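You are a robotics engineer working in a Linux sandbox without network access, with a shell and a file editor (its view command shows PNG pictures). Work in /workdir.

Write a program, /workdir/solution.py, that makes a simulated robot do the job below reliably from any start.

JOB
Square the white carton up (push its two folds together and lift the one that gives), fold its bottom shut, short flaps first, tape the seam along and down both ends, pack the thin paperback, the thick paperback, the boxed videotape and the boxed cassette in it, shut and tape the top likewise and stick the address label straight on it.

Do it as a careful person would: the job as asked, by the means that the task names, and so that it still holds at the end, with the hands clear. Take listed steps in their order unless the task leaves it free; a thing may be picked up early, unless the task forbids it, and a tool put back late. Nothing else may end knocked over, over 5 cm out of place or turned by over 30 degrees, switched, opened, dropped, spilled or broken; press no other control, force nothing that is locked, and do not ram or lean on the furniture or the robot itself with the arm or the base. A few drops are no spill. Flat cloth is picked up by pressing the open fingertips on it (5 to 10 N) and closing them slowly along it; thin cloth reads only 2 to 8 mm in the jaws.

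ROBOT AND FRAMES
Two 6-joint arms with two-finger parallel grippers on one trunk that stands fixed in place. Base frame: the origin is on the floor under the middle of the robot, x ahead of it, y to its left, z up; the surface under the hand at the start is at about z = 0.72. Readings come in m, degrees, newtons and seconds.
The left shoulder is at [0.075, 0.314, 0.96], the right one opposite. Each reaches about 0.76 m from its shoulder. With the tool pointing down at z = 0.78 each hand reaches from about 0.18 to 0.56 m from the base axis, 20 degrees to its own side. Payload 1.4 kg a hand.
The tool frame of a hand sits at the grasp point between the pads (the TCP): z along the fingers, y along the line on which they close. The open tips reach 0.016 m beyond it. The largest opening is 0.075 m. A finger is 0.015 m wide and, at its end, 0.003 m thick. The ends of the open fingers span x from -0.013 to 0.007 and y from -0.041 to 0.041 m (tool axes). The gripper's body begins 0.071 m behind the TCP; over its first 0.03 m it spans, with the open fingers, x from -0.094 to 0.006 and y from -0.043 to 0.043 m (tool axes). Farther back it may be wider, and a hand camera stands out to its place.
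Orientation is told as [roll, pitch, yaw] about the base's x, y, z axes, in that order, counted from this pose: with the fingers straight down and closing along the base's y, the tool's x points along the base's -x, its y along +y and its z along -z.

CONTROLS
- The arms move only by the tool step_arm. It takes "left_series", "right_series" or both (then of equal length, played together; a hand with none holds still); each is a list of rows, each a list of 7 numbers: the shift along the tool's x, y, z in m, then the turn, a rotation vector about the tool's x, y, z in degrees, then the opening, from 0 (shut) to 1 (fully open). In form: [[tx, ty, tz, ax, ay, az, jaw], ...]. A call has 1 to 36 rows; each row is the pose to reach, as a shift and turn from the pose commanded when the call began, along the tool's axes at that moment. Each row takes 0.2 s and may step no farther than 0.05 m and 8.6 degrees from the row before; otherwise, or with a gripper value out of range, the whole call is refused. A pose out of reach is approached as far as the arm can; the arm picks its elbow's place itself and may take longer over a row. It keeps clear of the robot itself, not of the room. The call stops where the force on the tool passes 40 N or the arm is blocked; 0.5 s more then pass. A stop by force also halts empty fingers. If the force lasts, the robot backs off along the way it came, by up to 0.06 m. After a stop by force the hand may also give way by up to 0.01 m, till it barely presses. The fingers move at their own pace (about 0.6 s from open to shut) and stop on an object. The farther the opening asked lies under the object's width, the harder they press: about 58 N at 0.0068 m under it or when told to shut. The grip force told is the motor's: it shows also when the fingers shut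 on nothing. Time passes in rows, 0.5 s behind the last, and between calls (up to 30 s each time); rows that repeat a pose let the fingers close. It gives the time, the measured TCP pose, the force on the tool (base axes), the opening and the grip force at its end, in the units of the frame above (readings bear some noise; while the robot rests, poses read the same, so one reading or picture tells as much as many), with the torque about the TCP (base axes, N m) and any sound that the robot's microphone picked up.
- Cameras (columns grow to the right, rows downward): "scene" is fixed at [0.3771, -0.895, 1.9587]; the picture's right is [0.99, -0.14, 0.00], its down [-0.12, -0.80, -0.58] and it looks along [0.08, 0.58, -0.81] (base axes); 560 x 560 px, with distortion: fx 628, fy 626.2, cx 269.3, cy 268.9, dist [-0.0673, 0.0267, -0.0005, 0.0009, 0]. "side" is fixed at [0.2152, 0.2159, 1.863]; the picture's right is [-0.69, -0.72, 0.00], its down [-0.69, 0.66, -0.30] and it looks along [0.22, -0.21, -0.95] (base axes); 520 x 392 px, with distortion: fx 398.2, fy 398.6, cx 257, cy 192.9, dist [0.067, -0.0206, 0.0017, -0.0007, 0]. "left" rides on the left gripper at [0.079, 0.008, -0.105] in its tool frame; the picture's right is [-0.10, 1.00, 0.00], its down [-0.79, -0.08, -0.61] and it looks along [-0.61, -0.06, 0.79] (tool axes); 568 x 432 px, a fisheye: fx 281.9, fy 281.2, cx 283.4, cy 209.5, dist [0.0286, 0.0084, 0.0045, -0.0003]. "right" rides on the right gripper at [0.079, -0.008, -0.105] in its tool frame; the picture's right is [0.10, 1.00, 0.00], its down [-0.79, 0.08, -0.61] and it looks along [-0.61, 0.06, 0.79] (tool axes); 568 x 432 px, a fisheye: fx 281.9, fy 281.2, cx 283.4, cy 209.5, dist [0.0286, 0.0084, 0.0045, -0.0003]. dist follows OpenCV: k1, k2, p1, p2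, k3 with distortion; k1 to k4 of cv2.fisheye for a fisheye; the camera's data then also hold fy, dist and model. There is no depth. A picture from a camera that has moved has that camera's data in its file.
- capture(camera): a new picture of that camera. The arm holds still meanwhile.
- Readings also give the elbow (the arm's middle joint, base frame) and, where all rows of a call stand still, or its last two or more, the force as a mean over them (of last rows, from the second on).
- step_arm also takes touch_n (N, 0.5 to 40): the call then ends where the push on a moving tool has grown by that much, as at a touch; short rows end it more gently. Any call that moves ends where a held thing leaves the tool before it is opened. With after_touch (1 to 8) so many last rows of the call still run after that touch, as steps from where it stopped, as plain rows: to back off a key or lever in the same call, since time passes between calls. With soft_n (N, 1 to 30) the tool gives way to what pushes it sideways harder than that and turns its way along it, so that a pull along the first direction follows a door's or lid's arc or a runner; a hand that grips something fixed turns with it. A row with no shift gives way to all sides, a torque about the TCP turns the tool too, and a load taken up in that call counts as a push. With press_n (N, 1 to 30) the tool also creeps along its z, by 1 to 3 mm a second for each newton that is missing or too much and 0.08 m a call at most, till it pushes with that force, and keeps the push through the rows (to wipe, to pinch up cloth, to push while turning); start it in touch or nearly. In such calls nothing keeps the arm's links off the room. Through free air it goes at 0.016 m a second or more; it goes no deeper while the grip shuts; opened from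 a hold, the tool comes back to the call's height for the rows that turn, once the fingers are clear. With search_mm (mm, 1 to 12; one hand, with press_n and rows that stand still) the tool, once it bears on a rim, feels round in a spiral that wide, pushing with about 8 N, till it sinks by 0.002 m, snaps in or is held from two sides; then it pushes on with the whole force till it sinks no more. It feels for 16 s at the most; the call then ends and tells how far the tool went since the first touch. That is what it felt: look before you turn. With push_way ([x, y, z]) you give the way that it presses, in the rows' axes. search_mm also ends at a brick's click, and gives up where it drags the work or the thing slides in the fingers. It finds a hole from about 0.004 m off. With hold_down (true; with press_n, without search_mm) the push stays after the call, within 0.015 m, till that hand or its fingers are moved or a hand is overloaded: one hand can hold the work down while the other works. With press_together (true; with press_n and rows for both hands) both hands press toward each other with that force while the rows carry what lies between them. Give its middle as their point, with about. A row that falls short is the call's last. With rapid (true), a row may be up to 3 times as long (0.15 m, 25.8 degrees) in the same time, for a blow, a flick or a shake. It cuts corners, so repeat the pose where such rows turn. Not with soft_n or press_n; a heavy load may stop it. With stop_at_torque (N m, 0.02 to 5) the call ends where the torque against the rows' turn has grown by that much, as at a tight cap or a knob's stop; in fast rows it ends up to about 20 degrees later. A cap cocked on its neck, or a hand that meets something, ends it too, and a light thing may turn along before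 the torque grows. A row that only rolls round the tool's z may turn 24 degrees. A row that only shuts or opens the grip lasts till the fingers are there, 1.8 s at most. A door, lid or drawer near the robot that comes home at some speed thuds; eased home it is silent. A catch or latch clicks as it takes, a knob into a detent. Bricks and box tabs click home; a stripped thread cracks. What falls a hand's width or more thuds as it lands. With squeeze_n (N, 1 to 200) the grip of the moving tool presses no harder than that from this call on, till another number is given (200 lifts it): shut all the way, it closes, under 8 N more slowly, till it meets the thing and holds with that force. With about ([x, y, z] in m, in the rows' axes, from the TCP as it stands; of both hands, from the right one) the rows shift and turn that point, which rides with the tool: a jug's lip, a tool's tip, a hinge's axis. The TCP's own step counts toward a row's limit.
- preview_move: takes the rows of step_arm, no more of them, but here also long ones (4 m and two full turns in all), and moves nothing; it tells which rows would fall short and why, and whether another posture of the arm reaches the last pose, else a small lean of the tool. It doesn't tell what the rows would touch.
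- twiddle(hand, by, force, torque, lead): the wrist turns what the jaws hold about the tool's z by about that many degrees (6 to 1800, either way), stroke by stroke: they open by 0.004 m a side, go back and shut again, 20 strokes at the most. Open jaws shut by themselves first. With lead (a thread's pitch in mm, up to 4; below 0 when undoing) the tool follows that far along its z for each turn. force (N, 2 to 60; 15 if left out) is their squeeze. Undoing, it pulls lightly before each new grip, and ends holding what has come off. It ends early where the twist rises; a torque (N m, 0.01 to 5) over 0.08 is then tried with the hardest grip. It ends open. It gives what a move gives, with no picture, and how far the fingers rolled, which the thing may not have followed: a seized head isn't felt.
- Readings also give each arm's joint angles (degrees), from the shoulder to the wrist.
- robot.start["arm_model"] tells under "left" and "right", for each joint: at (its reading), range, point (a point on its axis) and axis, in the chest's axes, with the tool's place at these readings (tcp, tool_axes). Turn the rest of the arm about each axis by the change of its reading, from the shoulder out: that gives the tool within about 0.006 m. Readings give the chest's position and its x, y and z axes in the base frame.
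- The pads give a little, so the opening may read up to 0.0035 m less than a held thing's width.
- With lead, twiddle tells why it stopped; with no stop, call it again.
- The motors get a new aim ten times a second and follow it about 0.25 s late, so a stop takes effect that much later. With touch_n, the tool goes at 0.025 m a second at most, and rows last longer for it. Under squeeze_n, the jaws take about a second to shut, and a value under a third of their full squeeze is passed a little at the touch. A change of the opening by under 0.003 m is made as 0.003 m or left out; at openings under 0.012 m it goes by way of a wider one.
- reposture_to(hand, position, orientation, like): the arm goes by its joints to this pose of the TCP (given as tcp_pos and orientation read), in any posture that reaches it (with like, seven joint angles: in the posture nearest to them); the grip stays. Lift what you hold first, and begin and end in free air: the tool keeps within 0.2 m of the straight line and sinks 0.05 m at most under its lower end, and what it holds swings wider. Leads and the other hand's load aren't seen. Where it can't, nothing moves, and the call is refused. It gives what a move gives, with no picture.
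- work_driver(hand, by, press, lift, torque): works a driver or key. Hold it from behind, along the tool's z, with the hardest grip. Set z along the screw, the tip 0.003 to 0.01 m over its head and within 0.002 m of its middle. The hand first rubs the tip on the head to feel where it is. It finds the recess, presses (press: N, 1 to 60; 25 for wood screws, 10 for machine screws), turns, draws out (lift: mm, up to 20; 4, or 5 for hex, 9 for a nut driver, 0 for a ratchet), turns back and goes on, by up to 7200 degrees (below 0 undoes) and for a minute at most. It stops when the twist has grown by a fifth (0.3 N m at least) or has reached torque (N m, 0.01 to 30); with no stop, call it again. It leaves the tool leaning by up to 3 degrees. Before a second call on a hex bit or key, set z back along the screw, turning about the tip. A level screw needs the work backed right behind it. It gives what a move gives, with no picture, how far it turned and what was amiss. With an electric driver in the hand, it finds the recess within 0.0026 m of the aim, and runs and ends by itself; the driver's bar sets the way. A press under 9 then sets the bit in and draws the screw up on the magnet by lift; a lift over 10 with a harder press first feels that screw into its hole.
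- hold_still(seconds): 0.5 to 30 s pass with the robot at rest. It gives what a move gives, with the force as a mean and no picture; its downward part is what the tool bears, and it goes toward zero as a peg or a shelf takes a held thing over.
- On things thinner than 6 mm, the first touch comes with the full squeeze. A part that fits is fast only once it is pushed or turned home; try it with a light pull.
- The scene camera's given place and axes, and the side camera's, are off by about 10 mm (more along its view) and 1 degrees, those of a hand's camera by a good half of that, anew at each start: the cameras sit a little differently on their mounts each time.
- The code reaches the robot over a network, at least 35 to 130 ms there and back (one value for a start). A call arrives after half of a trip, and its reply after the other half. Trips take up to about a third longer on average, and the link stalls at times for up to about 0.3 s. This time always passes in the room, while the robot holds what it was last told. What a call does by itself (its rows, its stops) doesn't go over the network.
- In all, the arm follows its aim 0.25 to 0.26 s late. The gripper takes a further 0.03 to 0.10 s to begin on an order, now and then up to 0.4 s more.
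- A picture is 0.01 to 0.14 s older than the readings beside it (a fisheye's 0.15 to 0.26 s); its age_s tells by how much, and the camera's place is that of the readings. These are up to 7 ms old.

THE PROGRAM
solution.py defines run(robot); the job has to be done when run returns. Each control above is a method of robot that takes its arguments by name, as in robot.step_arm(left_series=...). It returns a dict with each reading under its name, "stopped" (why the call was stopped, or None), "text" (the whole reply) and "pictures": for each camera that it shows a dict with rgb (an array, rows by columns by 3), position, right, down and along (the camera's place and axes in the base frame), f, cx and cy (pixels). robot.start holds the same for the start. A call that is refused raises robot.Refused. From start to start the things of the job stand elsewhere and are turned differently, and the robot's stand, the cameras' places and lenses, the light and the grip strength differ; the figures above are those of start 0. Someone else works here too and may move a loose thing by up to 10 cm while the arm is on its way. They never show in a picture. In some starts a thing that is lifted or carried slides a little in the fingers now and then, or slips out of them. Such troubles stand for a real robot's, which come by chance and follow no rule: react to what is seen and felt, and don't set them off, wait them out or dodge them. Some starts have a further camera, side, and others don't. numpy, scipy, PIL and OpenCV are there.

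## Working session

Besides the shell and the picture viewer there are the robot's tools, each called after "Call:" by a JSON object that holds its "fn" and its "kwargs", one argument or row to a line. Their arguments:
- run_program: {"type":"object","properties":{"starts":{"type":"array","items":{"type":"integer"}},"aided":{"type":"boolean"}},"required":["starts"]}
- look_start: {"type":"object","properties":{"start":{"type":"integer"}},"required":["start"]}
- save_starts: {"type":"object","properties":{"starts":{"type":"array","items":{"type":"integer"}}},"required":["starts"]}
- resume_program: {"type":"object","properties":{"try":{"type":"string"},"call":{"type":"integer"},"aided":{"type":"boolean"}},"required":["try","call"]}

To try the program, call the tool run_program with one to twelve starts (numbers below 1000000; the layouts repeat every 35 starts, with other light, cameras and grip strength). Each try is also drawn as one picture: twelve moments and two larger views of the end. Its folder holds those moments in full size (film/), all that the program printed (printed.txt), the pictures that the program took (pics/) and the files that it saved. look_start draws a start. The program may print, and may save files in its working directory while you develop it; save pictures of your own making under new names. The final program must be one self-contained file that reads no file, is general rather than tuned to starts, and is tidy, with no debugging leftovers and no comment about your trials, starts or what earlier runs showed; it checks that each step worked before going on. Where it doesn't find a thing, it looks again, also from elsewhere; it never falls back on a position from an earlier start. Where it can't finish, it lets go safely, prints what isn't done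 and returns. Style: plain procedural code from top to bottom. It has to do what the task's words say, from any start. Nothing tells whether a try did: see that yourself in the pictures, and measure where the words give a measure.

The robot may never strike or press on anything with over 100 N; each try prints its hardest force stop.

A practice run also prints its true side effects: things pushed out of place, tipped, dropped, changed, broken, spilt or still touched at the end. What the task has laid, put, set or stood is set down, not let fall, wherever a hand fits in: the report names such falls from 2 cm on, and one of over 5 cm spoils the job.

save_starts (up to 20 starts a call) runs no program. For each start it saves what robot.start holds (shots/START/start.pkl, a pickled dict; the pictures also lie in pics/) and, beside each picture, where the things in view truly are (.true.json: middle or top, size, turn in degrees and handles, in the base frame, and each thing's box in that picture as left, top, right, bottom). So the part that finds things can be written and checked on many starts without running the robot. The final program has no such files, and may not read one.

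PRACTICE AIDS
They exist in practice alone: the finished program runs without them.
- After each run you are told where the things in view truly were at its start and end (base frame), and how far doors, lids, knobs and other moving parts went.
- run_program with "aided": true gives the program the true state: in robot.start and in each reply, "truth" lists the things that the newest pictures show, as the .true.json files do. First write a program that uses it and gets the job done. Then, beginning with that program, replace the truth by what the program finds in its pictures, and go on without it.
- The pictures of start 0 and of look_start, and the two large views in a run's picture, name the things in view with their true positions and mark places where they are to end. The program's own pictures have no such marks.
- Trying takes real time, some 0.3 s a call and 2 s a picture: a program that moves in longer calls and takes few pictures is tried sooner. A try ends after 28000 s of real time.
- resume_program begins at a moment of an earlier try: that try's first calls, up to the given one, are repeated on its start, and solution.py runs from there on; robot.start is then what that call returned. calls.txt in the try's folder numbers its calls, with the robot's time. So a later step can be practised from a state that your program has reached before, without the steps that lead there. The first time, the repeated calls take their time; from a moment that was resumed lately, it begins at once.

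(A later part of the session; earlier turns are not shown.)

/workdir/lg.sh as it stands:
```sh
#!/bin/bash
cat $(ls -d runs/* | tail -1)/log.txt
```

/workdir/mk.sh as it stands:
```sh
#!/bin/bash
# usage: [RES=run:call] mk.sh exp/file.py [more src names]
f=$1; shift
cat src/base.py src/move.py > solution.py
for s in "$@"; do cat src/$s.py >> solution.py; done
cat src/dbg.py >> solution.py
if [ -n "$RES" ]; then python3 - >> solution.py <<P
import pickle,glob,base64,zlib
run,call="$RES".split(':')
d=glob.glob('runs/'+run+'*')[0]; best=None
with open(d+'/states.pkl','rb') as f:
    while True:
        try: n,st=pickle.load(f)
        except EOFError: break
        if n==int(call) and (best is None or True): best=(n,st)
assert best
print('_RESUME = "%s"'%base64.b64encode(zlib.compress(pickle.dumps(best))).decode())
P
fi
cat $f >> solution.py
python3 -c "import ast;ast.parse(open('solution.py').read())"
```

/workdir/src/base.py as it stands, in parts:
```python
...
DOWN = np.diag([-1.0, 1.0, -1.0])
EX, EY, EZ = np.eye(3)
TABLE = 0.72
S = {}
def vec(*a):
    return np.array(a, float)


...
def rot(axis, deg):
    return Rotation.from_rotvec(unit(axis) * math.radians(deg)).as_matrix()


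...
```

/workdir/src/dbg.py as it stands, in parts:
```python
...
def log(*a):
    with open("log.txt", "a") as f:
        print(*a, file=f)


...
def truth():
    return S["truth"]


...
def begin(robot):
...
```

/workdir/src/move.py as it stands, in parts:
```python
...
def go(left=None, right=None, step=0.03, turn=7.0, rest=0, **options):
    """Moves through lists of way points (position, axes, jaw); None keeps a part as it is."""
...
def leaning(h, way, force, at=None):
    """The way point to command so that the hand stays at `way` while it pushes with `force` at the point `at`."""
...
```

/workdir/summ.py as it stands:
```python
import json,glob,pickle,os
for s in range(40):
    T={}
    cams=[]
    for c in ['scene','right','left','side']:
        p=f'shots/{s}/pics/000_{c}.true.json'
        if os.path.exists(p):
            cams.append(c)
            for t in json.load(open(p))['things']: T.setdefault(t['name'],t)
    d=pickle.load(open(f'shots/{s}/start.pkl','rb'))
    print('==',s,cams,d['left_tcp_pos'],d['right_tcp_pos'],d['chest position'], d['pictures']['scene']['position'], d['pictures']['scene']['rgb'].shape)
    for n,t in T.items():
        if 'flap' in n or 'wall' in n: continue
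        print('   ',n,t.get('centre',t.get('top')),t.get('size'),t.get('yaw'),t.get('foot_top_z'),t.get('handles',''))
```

```bash
cd /workdir; cat > exp/e2.py <<'E'


def end(p, R, jaw, side):
    """way point with the outer corner of one finger end at p"""
    return (np.asarray(p) - R @ vec(0.001, side * (jaw * 0.0375 + 0.0023), 0.016), R, jaw)


def run(robot):
    robot = begin(robot)
    wall = lambda: truth()["white carton left wall"]["now"]
    for tl, wl, tr in ((25, 0, 2), (32, 0, 2), (40, 0, 2), (25, 0.006, 2), (32, 0.005, 2), (18, 0.009, 2), (25, 0.006, -4), (25, 0.006, 8), (32, 0, -4), (32, 0, 8)):
        t = truth()["white carton"]
        c = vec(*t["centre"]); c[2] = TABLE
        v = rot(EZ, t["yaw"] + 90) @ EY
        RL, RR = rot(EX, -tl) @ DOWN, rot(EX, tr) @ DOWN
        jl = wl / 0.075
        L = c + (0.11 + (wl + 0.0045) * math.cos(math.radians(tl))) * v
        Rr = c - 0.266 * v
        back = v * np.clip(0.045 - c[1], -0.05, 0.02)
        fl = lambda d: end(L + d, RL, jl, 1)
        fr = lambda d: end(Rr + d, RR, 0, -1)
        go(left=[fl(vec(0, 0.015, 0.03)), fl(vec(0, 0.015, 0.003)), fl(back + vec(0, 0.0, 0.003))], right=[fr(vec(0, -0.015, 0.03)), fr(vec(0, -0.015, 0.004) + np.minimum(back, 0) * 0.8), fr(back + vec(0, -0.01, 0.004))], step=0.015)
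        L, Rr = L + back + 0.004 * v, Rr + back + 0.004 * v
        go(left=leaning("left", fl(0), -6 * EZ))
        out = []
        for push, lift in ((5, 0), (6, 0.012), (12, 0.012), (17, 0.012), (22, 0.012), (27, 0.012)):
            r = go(left=leaning("left", fl(0), -v * push - 6 * EZ), right=leaning("right", fr(EZ * lift), v * push), step=0.008, turn=3)
            out.append((push, wall(), truth()["white carton"]["tilt"]))
            if r["stopped"] or wall() > 3.5:
                break
        z = [(S[h]["p"] + S[h]["R"] @ vec(0, s * (0.0023 + S[h]["width"] / 2), 0.016))[2] - TABLE for h, s in (("left", 1), ("right", -1))]
        log(tl, wl, tr, np.round(np.array(z) * 1000, 1), S["left"]["force"], S["right"]["force"], S["left"]["width"], out[1:])
        go(left=leaning("left", fl(0), -v * 2 - 2 * EZ), right=leaning("right", fr(0.005 * EZ), v * 2), step=0.008, turn=3)
        go(left=[fl(vec(0, 0.012, 0.002)), fl(vec(0, 0.015, 0.03))], right=[fr(vec(0, -0.012, 0.002)), fr(vec(0, -0.015, 0.03))], step=0.015)
E
RES=012:3 ./mk.sh exp/e2.py
```

```text
(no output)
```

Call:
{"fn": "resume_program", "kwargs": {
  "try": "012_start9",
  "call": 3,
  "aided": true
}}

```text
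start 9: the program ran to its end; ended at 144 s after 100 calls; force stops 0; side effects: none; picture: runs/021_start9/film.png
truly, at the start (base frame, m): white carton middle [0.495, 0.045, 0.722], turned -90.0 degrees; thin paperback middle [0.639, 0.417, 0.782], turned -132.0 degrees; white carton inside top [0.437, 0.045, 0.798], turned -90.0 degrees; thick paperback middle [0.601, 0.375, 0.783], turned -132.0 degrees; boxed videotape middle [0.561, 0.331, 0.78], turned -132.0 degrees; boxed cassette middle [0.525, 0.292, 0.763], turned -132.0 degrees; address label middle [0.445, -0.448, 0.803], turned -90.0 degrees; white carton back bottom flap middle [0.393, -0.105, 0.731], turned to 0.0 degrees (shut 90.0, open 0.0); white carton front bottom flap middle [0.393, 0.045, 0.722], turned to 0.0 degrees (shut 90.0, open 0.0); white carton left bottom flap middle [0.397, 0.08, 0.728], turned to 0.0 degrees (shut 90.0, open 0.0); white carton back wall middle [0.494, -0.105, 0.731], turned to 178.0 degrees (shut 90.0, open 0.0); white carton left wall middle [0.495, 0.08, 0.728], turned to 2.0 degrees (shut 90.0, open 0.0); white carton back top flap middle [0.596, -0.105, 0.731], turned to 0.0 degrees (shut 90.0, open 0.0); white carton front top flap middle [0.596, 0.045, 0.722], turned to 0.0 degrees (shut 90.0, open 0.0); white carton left top flap middle [0.592, 0.08, 0.728], turned to 0.0 degrees (shut 90.0, open 0.0); blue tape gun middle [0.508, -0.306, 0.757], turned 2.0 degrees
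truly, at the end (base frame, m): white carton middle [0.429, 0.05, 0.722], turned -90.0 degrees; thin paperback middle [0.639, 0.417, 0.782], turned -132.0 degrees; white carton inside top [0.372, 0.05, 0.798], turned -90.0 degrees; thick paperback middle [0.601, 0.375, 0.783], turned -132.0 degrees; boxed videotape middle [0.561, 0.331, 0.78], turned -132.0 degrees; boxed cassette middle [0.525, 0.292, 0.763], turned -132.0 degrees; address label middle [0.445, -0.448, 0.803], turned -90.0 degrees; white carton right wall middle [0.427, -0.135, 0.724], turned to 2.0 degrees (shut 90.0, open 0.0); white carton left wall middle [0.429, 0.085, 0.728], turned to 2.0 degrees (shut 90.0, open 0.0); blue tape gun middle [0.508, -0.306, 0.757], turned 2.0 degrees; white carton back wall middle [0.428, -0.1, 0.731], turned to 178.0 degrees (shut 90.0, open 0.0); white carton left bottom flap middle [0.331, 0.086, 0.728], turned to 0.0 degrees (shut 90.0, open 0.0); white carton right bottom flap middle [0.33, -0.134, 0.724], turned to -0.0 degrees (shut 90.0, open 0.0); white carton left top flap middle [0.526, 0.084, 0.728], turned to -0.1 degrees (shut 90.0, open 0.0); white carton back top flap middle [0.529, -0.101, 0.731], turned to 0.1 degrees (shut 90.0, open 0.0); white carton back bottom flap middle [0.326, -0.099, 0.731], turned to 0.1 degrees (shut 90.0, open 0.0)
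truly, parts that move: white carton back bottom flap turns from 90 (shut) to 0 (open) degrees: 0 at the start, 0 to 0.1 on the way, 0.1 at the end; white carton front bottom flap turns from 90 (shut) to 0 (open) degrees: 0 at the start, 0 to 0.1 on the way, 0.1 at the end; white carton left bottom flap turns from 90 (shut) to 0 (open) degrees: 0 at the start, 0 to 0 on the way, 0 at the end; white carton back wall turns from 90 (shut) to 0 (open) degrees: 178 at the start, 174.9 to 178 on the way, 178 at the end; white carton left wall turns from 90 (shut) to 0 (open) degrees: 2 at the start, 2 to 5.1 on the way, 2 at the end; white carton back top flap turns from 90 (shut) to 0 (open) degrees: 0 at the start, 0 to 0.1 on the way, 0.1 at the end; white carton front top flap turns from 90 (shut) to 0 (open) degrees: 0 at the start, 0 to 0.4 on the way, 0.3 at the end; white carton left top flap turns from 90 (shut) to 0 (open) degrees: 0 at the start, -0.1 to 0 on the way, -0.1 at the end
```

```bash
cd /workdir; ./lg.sh
```

```text
25 0 2 [ 0.9 11.4] [-3.2 24.5  3.1] [  0.4 -24.1  -2.5] 0.0 [(6, 2.0, 1), (12, 2.0, 1), (17, 2.0, 1), (22, 2.0, 1), (27, 2.0, 1)]
32 0 2 [ 0.7 12. ] [ 0.5 23.9  5.5] [ -1.4 -23.7  -0.2] 0.0 [(6, 2.0, 1), (12, 2.0, 1), (17, 2.0, 1), (22, 2.0, 1), (27, 2.0, 1)]
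40 0 2 [ 0.6 12. ] [ 0.  24.3  3.3] [  5.8 -23.1  -2.8] 0.0 [(6, 2.0, 0), (12, 2.0, 1), (17, 2.0, 1), (22, 2.0, 1), (27, 2.0, 1)]
25 0.006 2 [ 4.  12.5] [-5.6 22.   5.6] [  5.9 -22.8  -0.8] 0.0076 [(6, 2.0, 1), (12, 2.0, 1), (17, 2.0, 1), (22, 2.0, 1), (27, 2.0, 1)]
32 0.005 2 [ 3.6 13.1] [ 3.5 24.1  5.5] [  5.  -23.3  -0.8] 0.0073 [(6, 2.0, 1), (12, 2.0, 1), (17, 2.0, 1), (22, 2.0, 1), (27, 5.1, 0)]
18 0.009 2 [ 3.9 12.5] [-5.2 23.2  7.4] [  3.  -22.6  -1.9] 0.0092 [(6, 2.0, 1), (12, 2.0, 1), (17, 2.0, 1), (22, 2.0, 1), (27, 2.0, 1)]
25 0.006 -4 [ 6.3 12.2] [ 5.1 23.7  9.1] [ -2.7 -26.6   0.4] 0.0069 [(6, 2.0, 1), (12, 2.0, 1), (17, 2.0, 1), (22, 2.1, 1), (27, 2.1, 1)]
25 0.006 8 [ 3.9 13.1] [-4.4 22.   6.5] [ -2.7 -22.   -0.6] 0.0069 [(6, 2.0, 1), (12, 2.0, 1), (17, 2.0, 1), (22, 2.0, 1), (27, 2.0, 1)]
32 0 -4 [ 1.1 13.1] [-1.  24.   3.9] [ -0.5 -26.4  -0.6] 0.0 [(6, 2.0, 1), (12, 2.0, 1), (17, 2.0, 1), (22, 2.0, 1), (27, 2.0, 1)]
32 0 8 [ 5.  13.1] [ 0.9 25.   8.7] [ -1.  -25.6  -1.7] 0.0 [(6, 2.0, 1), (12, 2.0, 1), (17, 2.0, 1), (22, 2.0, 1), (27, 2.0, 1)]
```

```bash
cd /workdir && ls && ls exp src runs && cat src/base.py && cat src/move.py
```

```text
dev.py
exp
last.sh
lg.sh
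mk.sh
mont.py
pics
runs
shots
solution.py
src
start0
summ.py
v
exp:
e1.py
e2.py
e3.py

runs:
003_start9
004_start9
005_start9
006_start9
007_start9
008_start9
009_start28
010_start8
011_start9
012_start9
013_start9
014_start9
015_start9
016_start9
017_start9
018_start9
019_start9
020_start9
021_start9

src:
base.py
cam.py
dbg.py
move.py
import math
import numpy as np
import cv2
from scipy.spatial.transform import Rotation, Slerp
from scipy.optimize import least_squares

HANDS = ("left", "right")
DOWN = np.diag([-1.0, 1.0, -1.0])
EX, EY, EZ = np.eye(3)
TABLE = 0.72
S = {}


def vec(*a):
    return np.array(a, float)


def unit(v):
    v = np.asarray(v, float)
    return v / np.linalg.norm(v)


def rot(axis, deg):
    return Rotation.from_rotvec(unit(axis) * math.radians(deg)).as_matrix()


def rotvec(R):
    return np.degrees(Rotation.from_matrix(R).as_rotvec())


def from_rpy(rpy):
    return Rotation.from_euler("xyz", rpy, degrees=True).as_matrix() @ DOWN


def to_rpy(R):
    return Rotation.from_matrix(R @ DOWN).as_euler("xyz", degrees=True)


def axes(z, x=None, y=None):
    """Tool axes from the fingers' direction and a wish for the tool's x or y."""
    z = unit(z)
    if x is not None:
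        y = unit(np.cross(z, x))
    else:
        y = unit(np.asarray(y, float) - z * np.dot(y, z))
    return np.column_stack([np.cross(y, z), y, z])


# ---------------------------------------------------------------- arm model

JOINTS = [0, 1, 3, 4, 5, 6]


def load_arms(start):
    chest = np.array(start["chest position"])
    A = np.array(start["chest axes"]).T
    for h in HANDS:
        m = start["arm_model"][h]
        U, _, V = np.linalg.svd(A @ np.array(m["tool_axes"]).T)
        S[h] = dict(at=np.array(m["at"])[JOINTS], range=np.array(m["range"])[JOINTS],
                    point=chest + np.array(m["point"])[JOINTS] @ A.T,
                    axis=np.array([unit(A @ m["axis"][j]) for j in JOINTS]),
                    tcp=chest + A @ m["tcp"], tool=U @ V)


def forward(h, q):
    """TCP, tool axes, joint points and joint axes at the joint angles q."""
    m = S[h]
    R, t = np.eye(3), np.zeros(3)
    points, dirs = [], []
    for a, c, d in zip(m["axis"], m["point"], np.radians(q - m["at"])):
        points.append(R @ c + t)
        dirs.append(R @ a)
        J = cv2.Rodrigues(a * d)[0]
        t = t + R @ (c - J @ c)
        R = R @ J
    return R @ m["tcp"] + t, R @ m["tool"], np.array(points), np.array(dirs)


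def inverse(h, p, R, q=None):
    """Joint angles for a pose, and the least room (degrees) left to a joint's limit; below 0 if out of reach."""
    m = S[h]
    q = np.array(m["at"] if q is None else q, float)
    lo, hi = m["range"].T
    for _ in range(60):
        pc, Rc, points, dirs = forward(h, q)
        e = np.r_[p - pc, 0.3 * cv2.Rodrigues(R @ Rc.T)[0].ravel()]
        if np.linalg.norm(e) < 2e-4:
            return q, float(min((q - lo).min(), (hi - q).min()))
        J = np.vstack([np.cross(dirs, pc - points).T, 0.3 * dirs.T])
        dq = np.degrees(J.T @ np.linalg.solve(J @ J.T + 2e-4 * np.eye(6), e))
        q = np.clip(q + dq * min(1.0, 25 / np.abs(dq).max()), lo - 40, hi + 40)
    return q, -99.0


# ---------------------------------------------------------------- moving

def note(r):
    S["last"] = r
    for h in HANDS:
        if h + "_tcp_pos" in r:
            S[h]["p"] = np.array(r[h + "_tcp_pos"])
            S[h]["R"] = from_rpy(r[h + "_orientation"])
            S[h]["q"] = np.array(r[h + "_joint angles"])[JOINTS]
            S[h]["width"] = r[h + "_width"]
            S[h]["force"] = np.array(r[h + "_wrist_force"])
    return r


def begin(robot):
    S["robot"] = robot
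    load_arms(robot.start)
    note(robot.start)
    for h in HANDS:
        S[h]["aim"] = (S[h]["p"].copy(), S[h]["R"].copy())
        S[h]["jaw"] = min(1.0, S[h]["width"] / 0.075)


def blend(a, b, t):
    return a[0] + t * (b[0] - a[0]), a[1] @ Rotation.from_rotvec(t * Rotation.from_matrix(a[1].T @ b[1]).as_rotvec()).as_matrix()


def play(tracks, **options):
    """Runs rows of absolute (position, axes, jaw) for one or both hands."""
    n = len(next(iter(tracks.values())))
    for k in range(0, n, 36):
        series = {}
        for h, track in tracks.items():
            p0, R0 = S[h]["aim"]
            series[h + "_series"] = [[float(v) for v in np.r_[R0.T @ (p - p0), rotvec(R0.T @ R), jaw]]
                                     for p, R, jaw in track[k:k + 36]]
        r = note(S["robot"].step_arm(**series, **options))
        for h, track in tracks.items():
            p, R, S[h]["jaw"] = track[k:k + 36][-1]
            S[h]["aim"] = (S[h]["p"].copy(), S[h]["R"].copy()) if r["stopped"] else (p, R)
        if r["stopped"]:
            break
    return r


def go(left=None, right=None, step=0.03, turn=7.0, rest=0, **options):
    """Moves through lists of way points (position, axes, jaw); None keeps a part as it is."""
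    ways = {h: w if isinstance(w, list) else [w] for h, w in (("left", left), ("right", right)) if w is not None}
    now = {h: (*S[h]["aim"], S[h]["jaw"]) for h in ways}
    tracks = {h: [] for h in ways}
    for k in range(max(len(w) for w in ways.values())):
        to = {}
        for h, w in ways.items():
            given = (tuple(w[k]) + (None, None))[:3] if k < len(w) else (None, None, None)
            to[h] = tuple(old if new is None else new for old, new in zip(now[h], given))
        n = max(max(1, math.ceil(np.linalg.norm(to[h][0] - now[h][0]) / step - 1e-6),
                    math.ceil(np.linalg.norm(rotvec(now[h][1].T @ to[h][1])) / turn - 1e-6)) for h in ways)
        for h in ways:
            tracks[h] += [(*blend(now[h], to[h], (i + 1) / n), to[h][2]) for i in range(n)]
        now = to
    for h in ways:
        tracks[h] += [now[h]] * rest
    return play(tracks, **options)


def tip(p, R, jaw=None):
    """The way point that puts the middle of the finger ends at p."""
    return (np.asarray(p) - R @ vec(-0.003, 0, 0.016), R, jaw)


STIFF = vec(250, 320, 300, 17, 14, 8)


def leaning(h, way, force, at=None):
    """The way point to command so that the hand stays at `way` while it pushes with `force` at the point `at`."""
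    p, R = way[:2]
    q, _ = inverse(h, p, R, S[h]["q"])
    _, _, points, dirs = forward(h, q)
    at = p + R @ vec(0, 0, 0.016) if at is None else at
    torque = np.cross(dirs, at - points) @ force
    p0, R0, _, _ = forward(h, q)
    p1, R1, _, _ = forward(h, q + np.degrees(torque / STIFF))
    return (p + p1 - p0, R1 @ R0.T @ R) + tuple(way[2:])
```

```bash
cd /workdir && cat src/cam.py src/dbg.py mk.sh lg.sh last.sh dev.py && cat exp/e2.py
```

```text
# ---------------------------------------------------------------- cameras

def camera(pic):
    """A picture with its lens and its place."""
    return dict(rgb=np.asarray(pic["rgb"]), at=np.array(pic["position"], float),
                R=np.column_stack([pic["right"], pic["down"], pic["along"]]).astype(float),
                f=vec(pic["f"], pic.get("fy", pic["f"])), c=vec(pic["cx"], pic["cy"]),
                dist=np.array(pic.get("dist", [0] * 5), float), fisheye="fish" in str(pic.get("model", "")))


def project(cam, points):
    """Pixels of points in the base frame; far outside the picture for what the lens cannot see."""
    P = (np.asarray(points, float) - cam["at"]) @ cam["R"]
    side = np.maximum(np.hypot(P[..., 0], P[..., 1]), 1e-9)
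    k = cam["dist"]
    if cam["fisheye"]:
        a = np.arctan2(side, P[..., 2])
        s = a * a
        xy = P[..., :2] * (a * (1 + s * (k[0] + s * (k[1] + s * (k[2] + s * k[3])))) / side)[..., None]
        seen = a < 1.15
    else:
        x, y = (P[..., i] / np.maximum(P[..., 2], 1e-6) for i in (0, 1))
        s = np.minimum(x * x + y * y, 4.0)
        g = 1 + s * (k[0] + s * (k[1] + s * k[4]))
        xy = np.stack([x * g + 2 * k[2] * x * y + k[3] * (s + 2 * x * x), y * g + k[2] * (s + 2 * y * y) + 2 * k[3] * x * y], -1)
        seen = side < 1.1 * P[..., 2]
    return np.where(seen[..., None], xy * cam["f"] + cam["c"], -1e4)


def rays(cam, pixels):
    """Directions in the base frame of the lines of sight through pixels."""
    K = np.array([[cam["f"][0], 0, cam["c"][0]], [0, cam["f"][1], cam["c"][1]], [0, 0, 1]])
    px = np.asarray(pixels, float).reshape(-1, 1, 2)
    xy = (cv2.fisheye.undistortPoints(px, K, cam["dist"][:4]) if cam["fisheye"] else cv2.undistortPoints(px, K, cam["dist"]))[:, 0]
    d = np.c_[xy, np.ones(len(xy))] @ cam["R"].T
    return d / np.linalg.norm(d, axis=1, keepdims=True)


def on_plane(cam, pixels, z):
    d = rays(cam, pixels)
    return cam["at"] + d * ((z - cam["at"][2]) / d[:, 2])[:, None]


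def sample(cam, points, image=None):
    """The picture's colours at a grid of points, and where they are in view."""
    image = cam["rgb"] if image is None else image
    px = project(cam, points).astype(np.float32)
    inside = (px[..., 0] > 0) & (px[..., 1] > 0) & (px[..., 0] < image.shape[1] - 1) & (px[..., 1] < image.shape[0] - 1)
    return cv2.remap(image, px[..., 0], px[..., 1], cv2.INTER_LINEAR), inside


def grid(origin, across, down, shape):
    """Points of a flat grid: origin + column * across + row * down."""
    rows, cols = np.mgrid[:shape[0], :shape[1]]
    return np.asarray(origin) + cols[..., None] * np.asarray(across) + rows[..., None] * np.asarray(down)


# ---------------------------------------------------------------- debugging
import pickle as _pickle, base64 as _b64, zlib as _zlib
np.set_printoptions(precision=4, suppress=True, linewidth=200)
_shots = [0]
_RESUME = None


def log(*a):
    with open("log.txt", "a") as f:
        print(*a, file=f)


def show(tag, hands=HANDS):
    r = S["last"]
    out = f"[{tag}] t={r.get('time')} {(r.get('stopped') or '')[:70]}"
    for h in hands:
        m = S[h]
        out += f"\n   {h[0]} p={m['p']} err={np.round((m['p'] - m['aim'][0]) * 1000)} rerr={np.round(rotvec(m['R'] @ m['aim'][1].T))} F={m['force']} w={m['width']} q={np.round(m['q'])}"
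    log(out)


def snap(cam, tag=""):
    return S["robot"].capture(camera=cam)


def truth():
    return S["truth"]


def tt(tag=""):
    out = f"   T {tag} t={S['last'].get('time')}:"
    parts = []
    for n, t in truth().items():
        if not t.get("fresh"):
            continue
        if n == "white carton":
            out += f" C{t['centre']} yaw {t['yaw']} tilt {t['tilt']};"
        elif "now" in t:
            w = n.split()
            parts.append(f"{w[3][0]}{w[2][0]}={t['now']:g}")
    log(out, " ".join(sorted(parts)))


class _Proxy:
    def __init__(self, robot, n):
        self._r, self.n, self.start, self.Refused = robot, n, robot.start, robot.Refused

    def __getattr__(self, name):
        f = getattr(self._r, name)

        def call(**kw):
            _save()
            r = f(**kw)
            self.n += 1
            _seen(r)
            if name == "capture":
                _pickle.dump(dict(r=r, state={h: dict(S[h]) for h in HANDS}), open(f"cap_{self.n:04d}_{kw['camera']}.pkl", "wb"))
            elif r.get("stopped") and "as much as was asked" not in r["stopped"]:
                log("   !! call", self.n, name, r["stopped"][:150])
            if "sound" in r.get("text", "") or "heard" in r.get("text", ""):
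                log("   ~~ call", self.n, [l for l in r["text"].split("\n") if "sound" in l or "heard" in l])
            return r
        return call


def _seen(r):
    for t in S.setdefault("truth", {}).values():
        t["fresh"] = False
    for t in r.get("truth") or []:
        S["truth"][t["name"]] = dict(t, fresh=True)


def _save():
    st = {k: v for k, v in S.items() if k != "robot"}
    st["last"] = {k: v for k, v in st["last"].items() if k != "pictures"}
    with open("states.pkl", "ab") as f:
        _pickle.dump((S["robot"].n, st), f)


def mark(name):
    _save()
    log("#### mark", name, "call", S["robot"].n, "t", S["last"].get("time"))


_begin = begin
def begin(robot):
    if _RESUME:
        n, st = _pickle.loads(_zlib.decompress(_b64.b64decode(_RESUME)))
        S.update(st)
        S["robot"] = _Proxy(robot, n)
        note(robot.start)
    else:
        _begin(_Proxy(robot, 0))
    _seen(robot.start)
    return S["robot"]
#!/bin/bash
# usage: [RES=run:call] mk.sh exp/file.py [more src names]
f=$1; shift
cat src/base.py src/move.py > solution.py
for s in "$@"; do cat src/$s.py >> solution.py; done
cat src/dbg.py >> solution.py
if [ -n "$RES" ]; then python3 - >> solution.py <<P
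import pickle,glob,base64,zlib
run,call="$RES".split(':')
d=glob.glob('runs/'+run+'*')[0]; best=None
with open(d+'/states.pkl','rb') as f:
    while True:
        try: n,st=pickle.load(f)
        except EOFError: break
        if n==int(call) and (best is None or True): best=(n,st)
assert best
print('_RESUME = "%s"'%base64.b64encode(zlib.compress(pickle.dumps(best))).decode())
P
fi
cat $f >> solution.py
python3 -c "import ast;ast.parse(open('solution.py').read())"
#!/bin/bash
cat $(ls -d runs/* | tail -1)/log.txt
#!/bin/bash
# montage of the last run's pictures of a camera: last.sh cam cols scale [x0 y0 x1 y1]
python3 - "$@" <<'P'
import sys,glob,cv2
from mont import mont
import os
d=os.environ.get('RUN') or sorted(glob.glob('runs/*'))[-1]
cam,cols,sc=sys.argv[1],int(sys.argv[2]),float(sys.argv[3])
f=sorted(glob.glob(d+f'/pics/*_{cam}.png'))[1:]
sel=os.environ.get('SEL')
if sel: f=eval('f['+sel+']') if ':' in sel else [f[int(i)] for i in sel.split(',')]
ims=[cv2.imread(x) for x in f]
if len(sys.argv)>4:
    x0,y0,x1,y1=map(int,sys.argv[4:8]); ims=[i[y0:y1,x0:x1] for i in ims]
mont(ims,'v/a.png',cols,sc,[x.split('/')[-1][:-4] for x in f]); print(d,len(f))
P
import pickle,glob,sys
exec(open('/workdir/src/base.py').read()); exec(open('/workdir/src/move.py').read())
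np.set_printoptions(precision=4, suppress=True, linewidth=200)
def start(s): return pickle.load(open(f'/workdir/shots/{s}/start.pkl','rb'))
def calls(d):
    out=[]
    with open(d+'/calls.pkl','rb') as f:
        while True:
            try: out.append(pickle.load(f))
            except EOFError: return out
def lastrun(k=-1): return sorted(glob.glob('/workdir/runs/*'))[k]
load_arms(start(9))
exec(open('/workdir/src/cam.py').read())
from mont import mont
def caps(run=None,cam=''):
    run=glob.glob('/workdir/runs/'+run+'*')[0] if run else lastrun()
    out=[]
    for f in sorted(glob.glob(run+f'/cap_*{cam}.pkl')):
        d=pickle.load(open(f,'rb')); (n,p),=d['r']['pictures'].items()
        c=camera(p); c.update(name=n,state=d['state'],truth={t['name']:t for t in d['r'].get('truth') or []},file=f); out.append(c)
    return out
def bgr(i): return np.ascontiguousarray(i[...,::-1])


def end(p, R, jaw, side):
    """way point with the outer corner of one finger end at p"""
    return (np.asarray(p) - R @ vec(0.001, side * (jaw * 0.0375 + 0.0023), 0.016), R, jaw)


def run(robot):
    robot = begin(robot)
    wall = lambda: truth()["white carton left wall"]["now"]
    for tl, wl, tr in ((25, 0, 2), (32, 0, 2), (40, 0, 2), (25, 0.006, 2), (32, 0.005, 2), (18, 0.009, 2), (25, 0.006, -4), (25, 0.006, 8), (32, 0, -4), (32, 0, 8)):
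        t = truth()["white carton"]
        c = vec(*t["centre"]); c[2] = TABLE
        v = rot(EZ, t["yaw"] + 90) @ EY
        RL, RR = rot(EX, -tl) @ DOWN, rot(EX, tr) @ DOWN
        jl = wl / 0.075
        L = c + (0.11 + (wl + 0.0045) * math.cos(math.radians(tl))) * v
        Rr = c - 0.266 * v
        back = v * np.clip(0.045 - c[1], -0.05, 0.02)
        fl = lambda d: end(L + d, RL, jl, 1)
        fr = lambda d: end(Rr + d, RR, 0, -1)
        go(left=[fl(vec(0, 0.015, 0.03)), fl(vec(0, 0.015, 0.003)), fl(back + vec(0, 0.0, 0.003))], right=[fr(vec(0, -0.015, 0.03)), fr(vec(0, -0.015, 0.004) + np.minimum(back, 0) * 0.8), fr(back + vec(0, -0.01, 0.004))], step=0.015)
        L, Rr = L + back + 0.004 * v, Rr + back + 0.004 * v
        go(left=leaning("left", fl(0), -6 * EZ))
        out = []
        for push, lift in ((5, 0), (6, 0.012), (12, 0.012), (17, 0.012), (22, 0.012), (27, 0.012)):
            r = go(left=leaning("left", fl(0), -v * push - 6 * EZ), right=leaning("right", fr(EZ * lift), v * push), step=0.008, turn=3)
            out.append((push, wall(), truth()["white carton"]["tilt"]))
            if r["stopped"] or wall() > 3.5:
                break
        z = [(S[h]["p"] + S[h]["R"] @ vec(0, s * (0.0023 + S[h]["width"] / 2), 0.016))[2] - TABLE for h, s in (("left", 1), ("right", -1))]
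        log(tl, wl, tr, np.round(np.array(z) * 1000, 1), S["left"]["force"], S["right"]["force"], S["left"]["width"], out[1:])
        go(left=leaning("left", fl(0), -v * 2 - 2 * EZ), right=leaning("right", fr(0.005 * EZ), v * 2), step=0.008, turn=3)
        go(left=[fl(vec(0, 0.012, 0.002)), fl(vec(0, 0.015, 0.03))], right=[fr(vec(0, -0.012, 0.002)), fr(vec(0, -0.015, 0.03))], step=0.015)
```

View /workdir/start0/pics/000_scene.png

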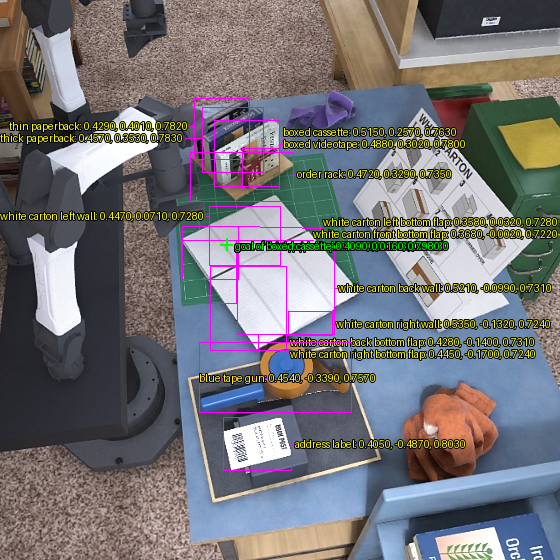

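```bash
cd /workdir && python3 -c "
import json
for t in json.load(open('shots/9/pics/000_scene.true.json')) if isinstance(json.load(open('shots/9/pics/000_scene.true.json')),list) else json.load(open('shots/9/pics/000_scene.true.json')).values(): print(t)
" | cut -c1-600; python3 summ.py | head -50; cat /tmp/r2.py
```

```text
0.0
[{'name': 'white carton', 'centre': [0.495, 0.045, 0.722], 'size': [0.22, 0.126, 0.004], 'yaw': -90.0, 'tilt': 0, 'foot_top_z': [0.72, 0.723], 'box': [231, 332, 290, 357]}, {'name': 'thin paperback', 'centre': [0.639, 0.417, 0.782], 'size': [0.108, 0.176, 0.02], 'yaw': -132.0, 'tilt': 90, 'foot_top_z': [0.728, 0.836], 'box': [98, 368, 151, 481]}, {'name': 'white carton inside', 'top': [0.437, 0.045, 0.798], 'size': [0.208, 0.138], 'yaw': -90.0}, {'name': 'thick paperback', 'centre': [0.601, 0.375, 0.783], 'size': [0.11, 0.178, 0.03], 'yaw': -132.0, 'tilt': 90, 'foot_top_z': [0.728, 0.838], 'bo
== 0 ['scene', 'right', 'left', 'side'] [0.2253, 0.4968, 1.017] [0.2665, -0.0647, 0.9948] [-0.0, 0.0001, 0.9599] [ 0.3771 -0.895   1.9587] (560, 560, 3)
    white carton [0.461, 0.038, 0.722] [0.22, 0.126, 0.004] -67.0 [0.72, 0.723] 
    thin paperback [0.429, 0.401, 0.782] [0.108, 0.176, 0.02] -59.0 [0.728, 0.836] 
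    white carton inside [0.409, 0.016, 0.798] [0.208, 0.138] -67.0 None 
    thick paperback [0.457, 0.353, 0.783] [0.11, 0.178, 0.03] -59.0 [0.728, 0.838] 
    boxed videotape [0.488, 0.302, 0.78] [0.105, 0.19, 0.027] -59.0 [0.728, 0.833] 
    boxed cassette [0.515, 0.257, 0.763] [0.07, 0.109, 0.017] -59.0 [0.728, 0.798] 
    address label [0.405, -0.487, 0.803] [0.076, 0.114, 0.0] -84.0 [0.802, 0.804] 
    blue tape gun [0.454, -0.339, 0.757] [0.307, 0.125, 0.058] 8.0 [0.728, 0.786] [[0.364, -0.369, 0.757]]
    order rack [0.472, 0.329, 0.735] [0.205, 0.2, 0.03] -59.0 [0.72, 0.75] 
== 1 ['scene', 'right', 'left', 'side'] [0.2064, 0.5153, 0.9939] [0.2687, -0.0497, 0.9951] [-0.0003, -0.0001, 0.9599] [ 0.4167 -0.8015  1.5619] (560, 560, 3)
    white carton [0.446, 0.051, 0.722] [0.22, 0.126, 0.004] -84.0 [0.72, 0.723] 
    thin paperback [0.518, 0.333, 0.782] [0.108, 0.176, 0.02] 118.0 [0.728, 0.836] 
    white carton inside [0.389, 0.045, 0.798] [0.208, 0.138] -84.0 None 
    thick paperback [0.491, 0.382, 0.783] [0.11, 0.178, 0.03] 118.0 [0.728, 0.838] 
    boxed videotape [0.463, 0.435, 0.78] [0.105, 0.19, 0.027] 118.0 [0.728, 0.833] 
    boxed cassette [0.438, 0.481, 0.763] [0.07, 0.109, 0.017] 118.0 [0.728, 0.798] 
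    address label [0.443, -0.47, 0.803] [0.076, 0.114, 0.0] -72.0 [0.802, 0.804] 
    order rack [0.478, 0.407, 0.735] [0.205, 0.2, 0.03] 118.0 [0.72, 0.75] 
== 2 ['scene', 'right', 'left', 'side'] [0.2687, 0.2898, 0.9942] [0.4001, -0.3022, 0.8845] [-0.0, 0.0001, 0.9601] [ 0.0112 -0.3631  1.6682] (560, 560, 3)
    white carton [0.394, 0.095, 0.722] [0.22, 0.126, 0.004] -90.0 [0.72, 0.723] 
    thin paperback [0.353, 0.474, 0.782] [0.108, 0.176, 0.02] -88.0 [0.728, 0.836] 
    white carton inside [0.337, 0.095, 0.798] [0.208, 0.138] -90.0 None 
    thick paperback [0.356, 0.418, 0.783] [0.11, 0.178, 0.03] -88.0 [0.728, 0.838] 
    boxed videotape [0.358, 0.359, 0.78] [0.105, 0.19, 0.027] -88.0 [0.728, 0.833] 
    boxed cassette [0.361, 0.306, 0.763] [0.07, 0.109, 0.017] -88.0 [0.728, 0.798] 
    address label [0.345, -0.398, 0.803] [0.076, 0.114, 0.0] -90.0 [0.802, 0.804] 
    blue tape gun [0.409, -0.256, 0.757] [0.307, 0.125, 0.058] 2.0 [0.728, 0.786] [[0.316, -0.277, 0.757]]
    label feeder [0.371, -0.398, 0.765] [0.12, 0.118, 0.075] -90.0 [0.728, 0.803] 
    taping board [0.41, -0.33, 0.724] [0.27, 0.34, 0.008] -90.0 [0.72, 0.728] 
    order rack [0.357, 0.39, 0.735] [0.205, 0.2, 0.03] -88.0 [0.72, 0.75] 
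== 3 ['scene', 'right', 'left', 'side'] [0.2626, 0.461, 0.9928] [0.3108, -0.123, 0.995] [-0.0, 0.0001, 0.96] [0.4651 0.52   1.7272] (560, 560, 3)
    white carton [0.452, -0.087, 0.722] [0.22, 0.126, 0.004] -86.0 [0.72, 0.723] 
    thin paperback [0.428, 0.308, 0.782] [0.108, 0.176, 0.02] -31.0 [0.728, 0.836] 
    white carton inside [0.395, -0.092, 0.798] [0.208, 0.138] -86.0 None 
    thick paperback [0.476, 0.28, 0.783] [0.11, 0.178, 0.03] -31.0 [0.728, 0.838] 
    boxed videotape [0.527, 0.249, 0.78] [0.105, 0.19, 0.027] -31.0 [0.728, 0.833] 
    boxed cassette [0.573, 0.223, 0.763] [0.07, 0.109, 0.017] -31.0 [0.728, 0.798] 
    address label [0.419, -0.56, 0.803] [0.076, 0.114, 0.0] -85.0 [0.802, 0.804] 
    order rack [0.5, 0.265, 0.735] [0.205, 0.2, 0.03] -31.0 [0.72, 0.75] 
== 4 ['scene', 'right', 'left', 'side'] [0.1968, 0.521, 1.0331] [0.2732, -0.0089, 0.9955] [-0.0, -0.0001, 0.96] [ 0.196  -0.7105  1.6063] (560, 560, 3)
    white carton [0.453, 0.102, 0.722] [0.22, 0.126, 0.004] -101.0 [0.72, 0.723] 
    thin paperback [0.474, 0.432, 0.782] [0.108, 0.176, 0.02] -22.0 [0.728, 0.836] 
    white carton inside [0.397, 0.113, 0.798] [0.208, 0.138] -101.0 None 
    thick paperback [0.526, 0.411, 0.783] [0.11, 0.178, 0.03] -22.0 [0.728, 0.838] 
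    boxed videotape [0.581, 0.388, 0.78] [0.105, 0.19, 0.027] -22.0 [0.728, 0.833] 
    boxed cassette [0.63, 0.368, 0.763] [0.07, 0.109, 0.017] -22.0 [0.728, 0.798] 
    address label [0.398, -0.471, 0.803] [0.076, 0.114, 0.0] -92.0 [0.802, 0.804] 
== 5 ['scene', 'right', 'left', 'side'] [0.304, 0.2545, 1.026] [0.2711, -0.0303, 0.9952] [-0.0001, -0.0001, 0.9601] [1.1676 0.1013 1.4905] (560, 560, 3)
    thin paperback [0.488, 0.433, 0.782] [0.108, 0.176, 0.02] -137.0 [0.728, 0.836] 
exec(open('/workdir/dev.py').read())
import itertools
# gun frame: origin nose centre; X to nose, Y to roll, Z up when lying
def grip(gamma,flip):
    g=math.radians(gamma)
    z=vec(math.cos(g),0,-math.sin(g)); y=EY*(-1 if flip else 1)
    return vec(-0.195,0.033,-0.005), np.column_stack([np.cross(y,z),y,z])
def gunpose(nose,d,beta,G):
    b=math.radians(beta)
    X=-EZ*math.cos(b)-d*math.sin(b); Y=-d*math.cos(b)+EZ*math.sin(b)
    Rg=np.column_stack([X,Y,np.cross(X,Y)])
    return nose+Rg@G[0],Rg@G[1]
def path(c,d,b1,b2):
    return [(c+s*d+dz*EZ,b) for s,dz,b in ((-0.125,-0.05,b1),(-0.122,0.008,b1),(-0.05,0.012,25),(0.05,0.012,30),(0.122,0.008,b2),(0.125,-0.05,b2),(0.14,-0.06,15))]
def test(c,ang,G,flip,b1=10,b2=42,verbose=False):
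    d=rot(EZ,ang)@EX; q=vec(10,30,80,50,30,-90 if flip else 90); worst=99
    for n,b in path(c,d,b1,b2):
        q,room=inverse('right',*gunpose(n,d,b,G),q); worst=min(worst,room)
        if verbose: print(np.round(q),round(room))
        elif worst<-5: break
    return worst
if __name__=='__main__':
  for flip in (0,1):
    for gamma in (55,70):
      G=grip(gamma,flip)
      res=[]
      for x in (0.40,0.44,0.48):
        for y in (-0.15,-0.1,-0.05,0,0.05):
          for ang in range(150,221,5):
            w=min(test(vec(x,y,top),ang,G,flip) for top in (0.928,0.856))
            res.append((round(w),x,y,ang))
      res.sort(reverse=True); print(flip,gamma,res[:14])Traceback (most recent call last):
  File "/workdir/summ.py", line 14, in <module>
    print('   ',n,t.get('centre',t.get('top')),t.get('size'),t.get('yaw'),t.get('foot_top_z'),t.get('handles',''))
    ~~~~~^^^^^^^^^^^^^^^^^^^^^^^^^^^^^^^^^^^^^^^^^^^^^^^^^^^^^^^^^^^^^^^^^^^^^^^^^^^^^^^^^^^^^^^^^^^^^^^^^^^^^^^^^
BrokenPipeError: [Errno 32] Broken pipe
```

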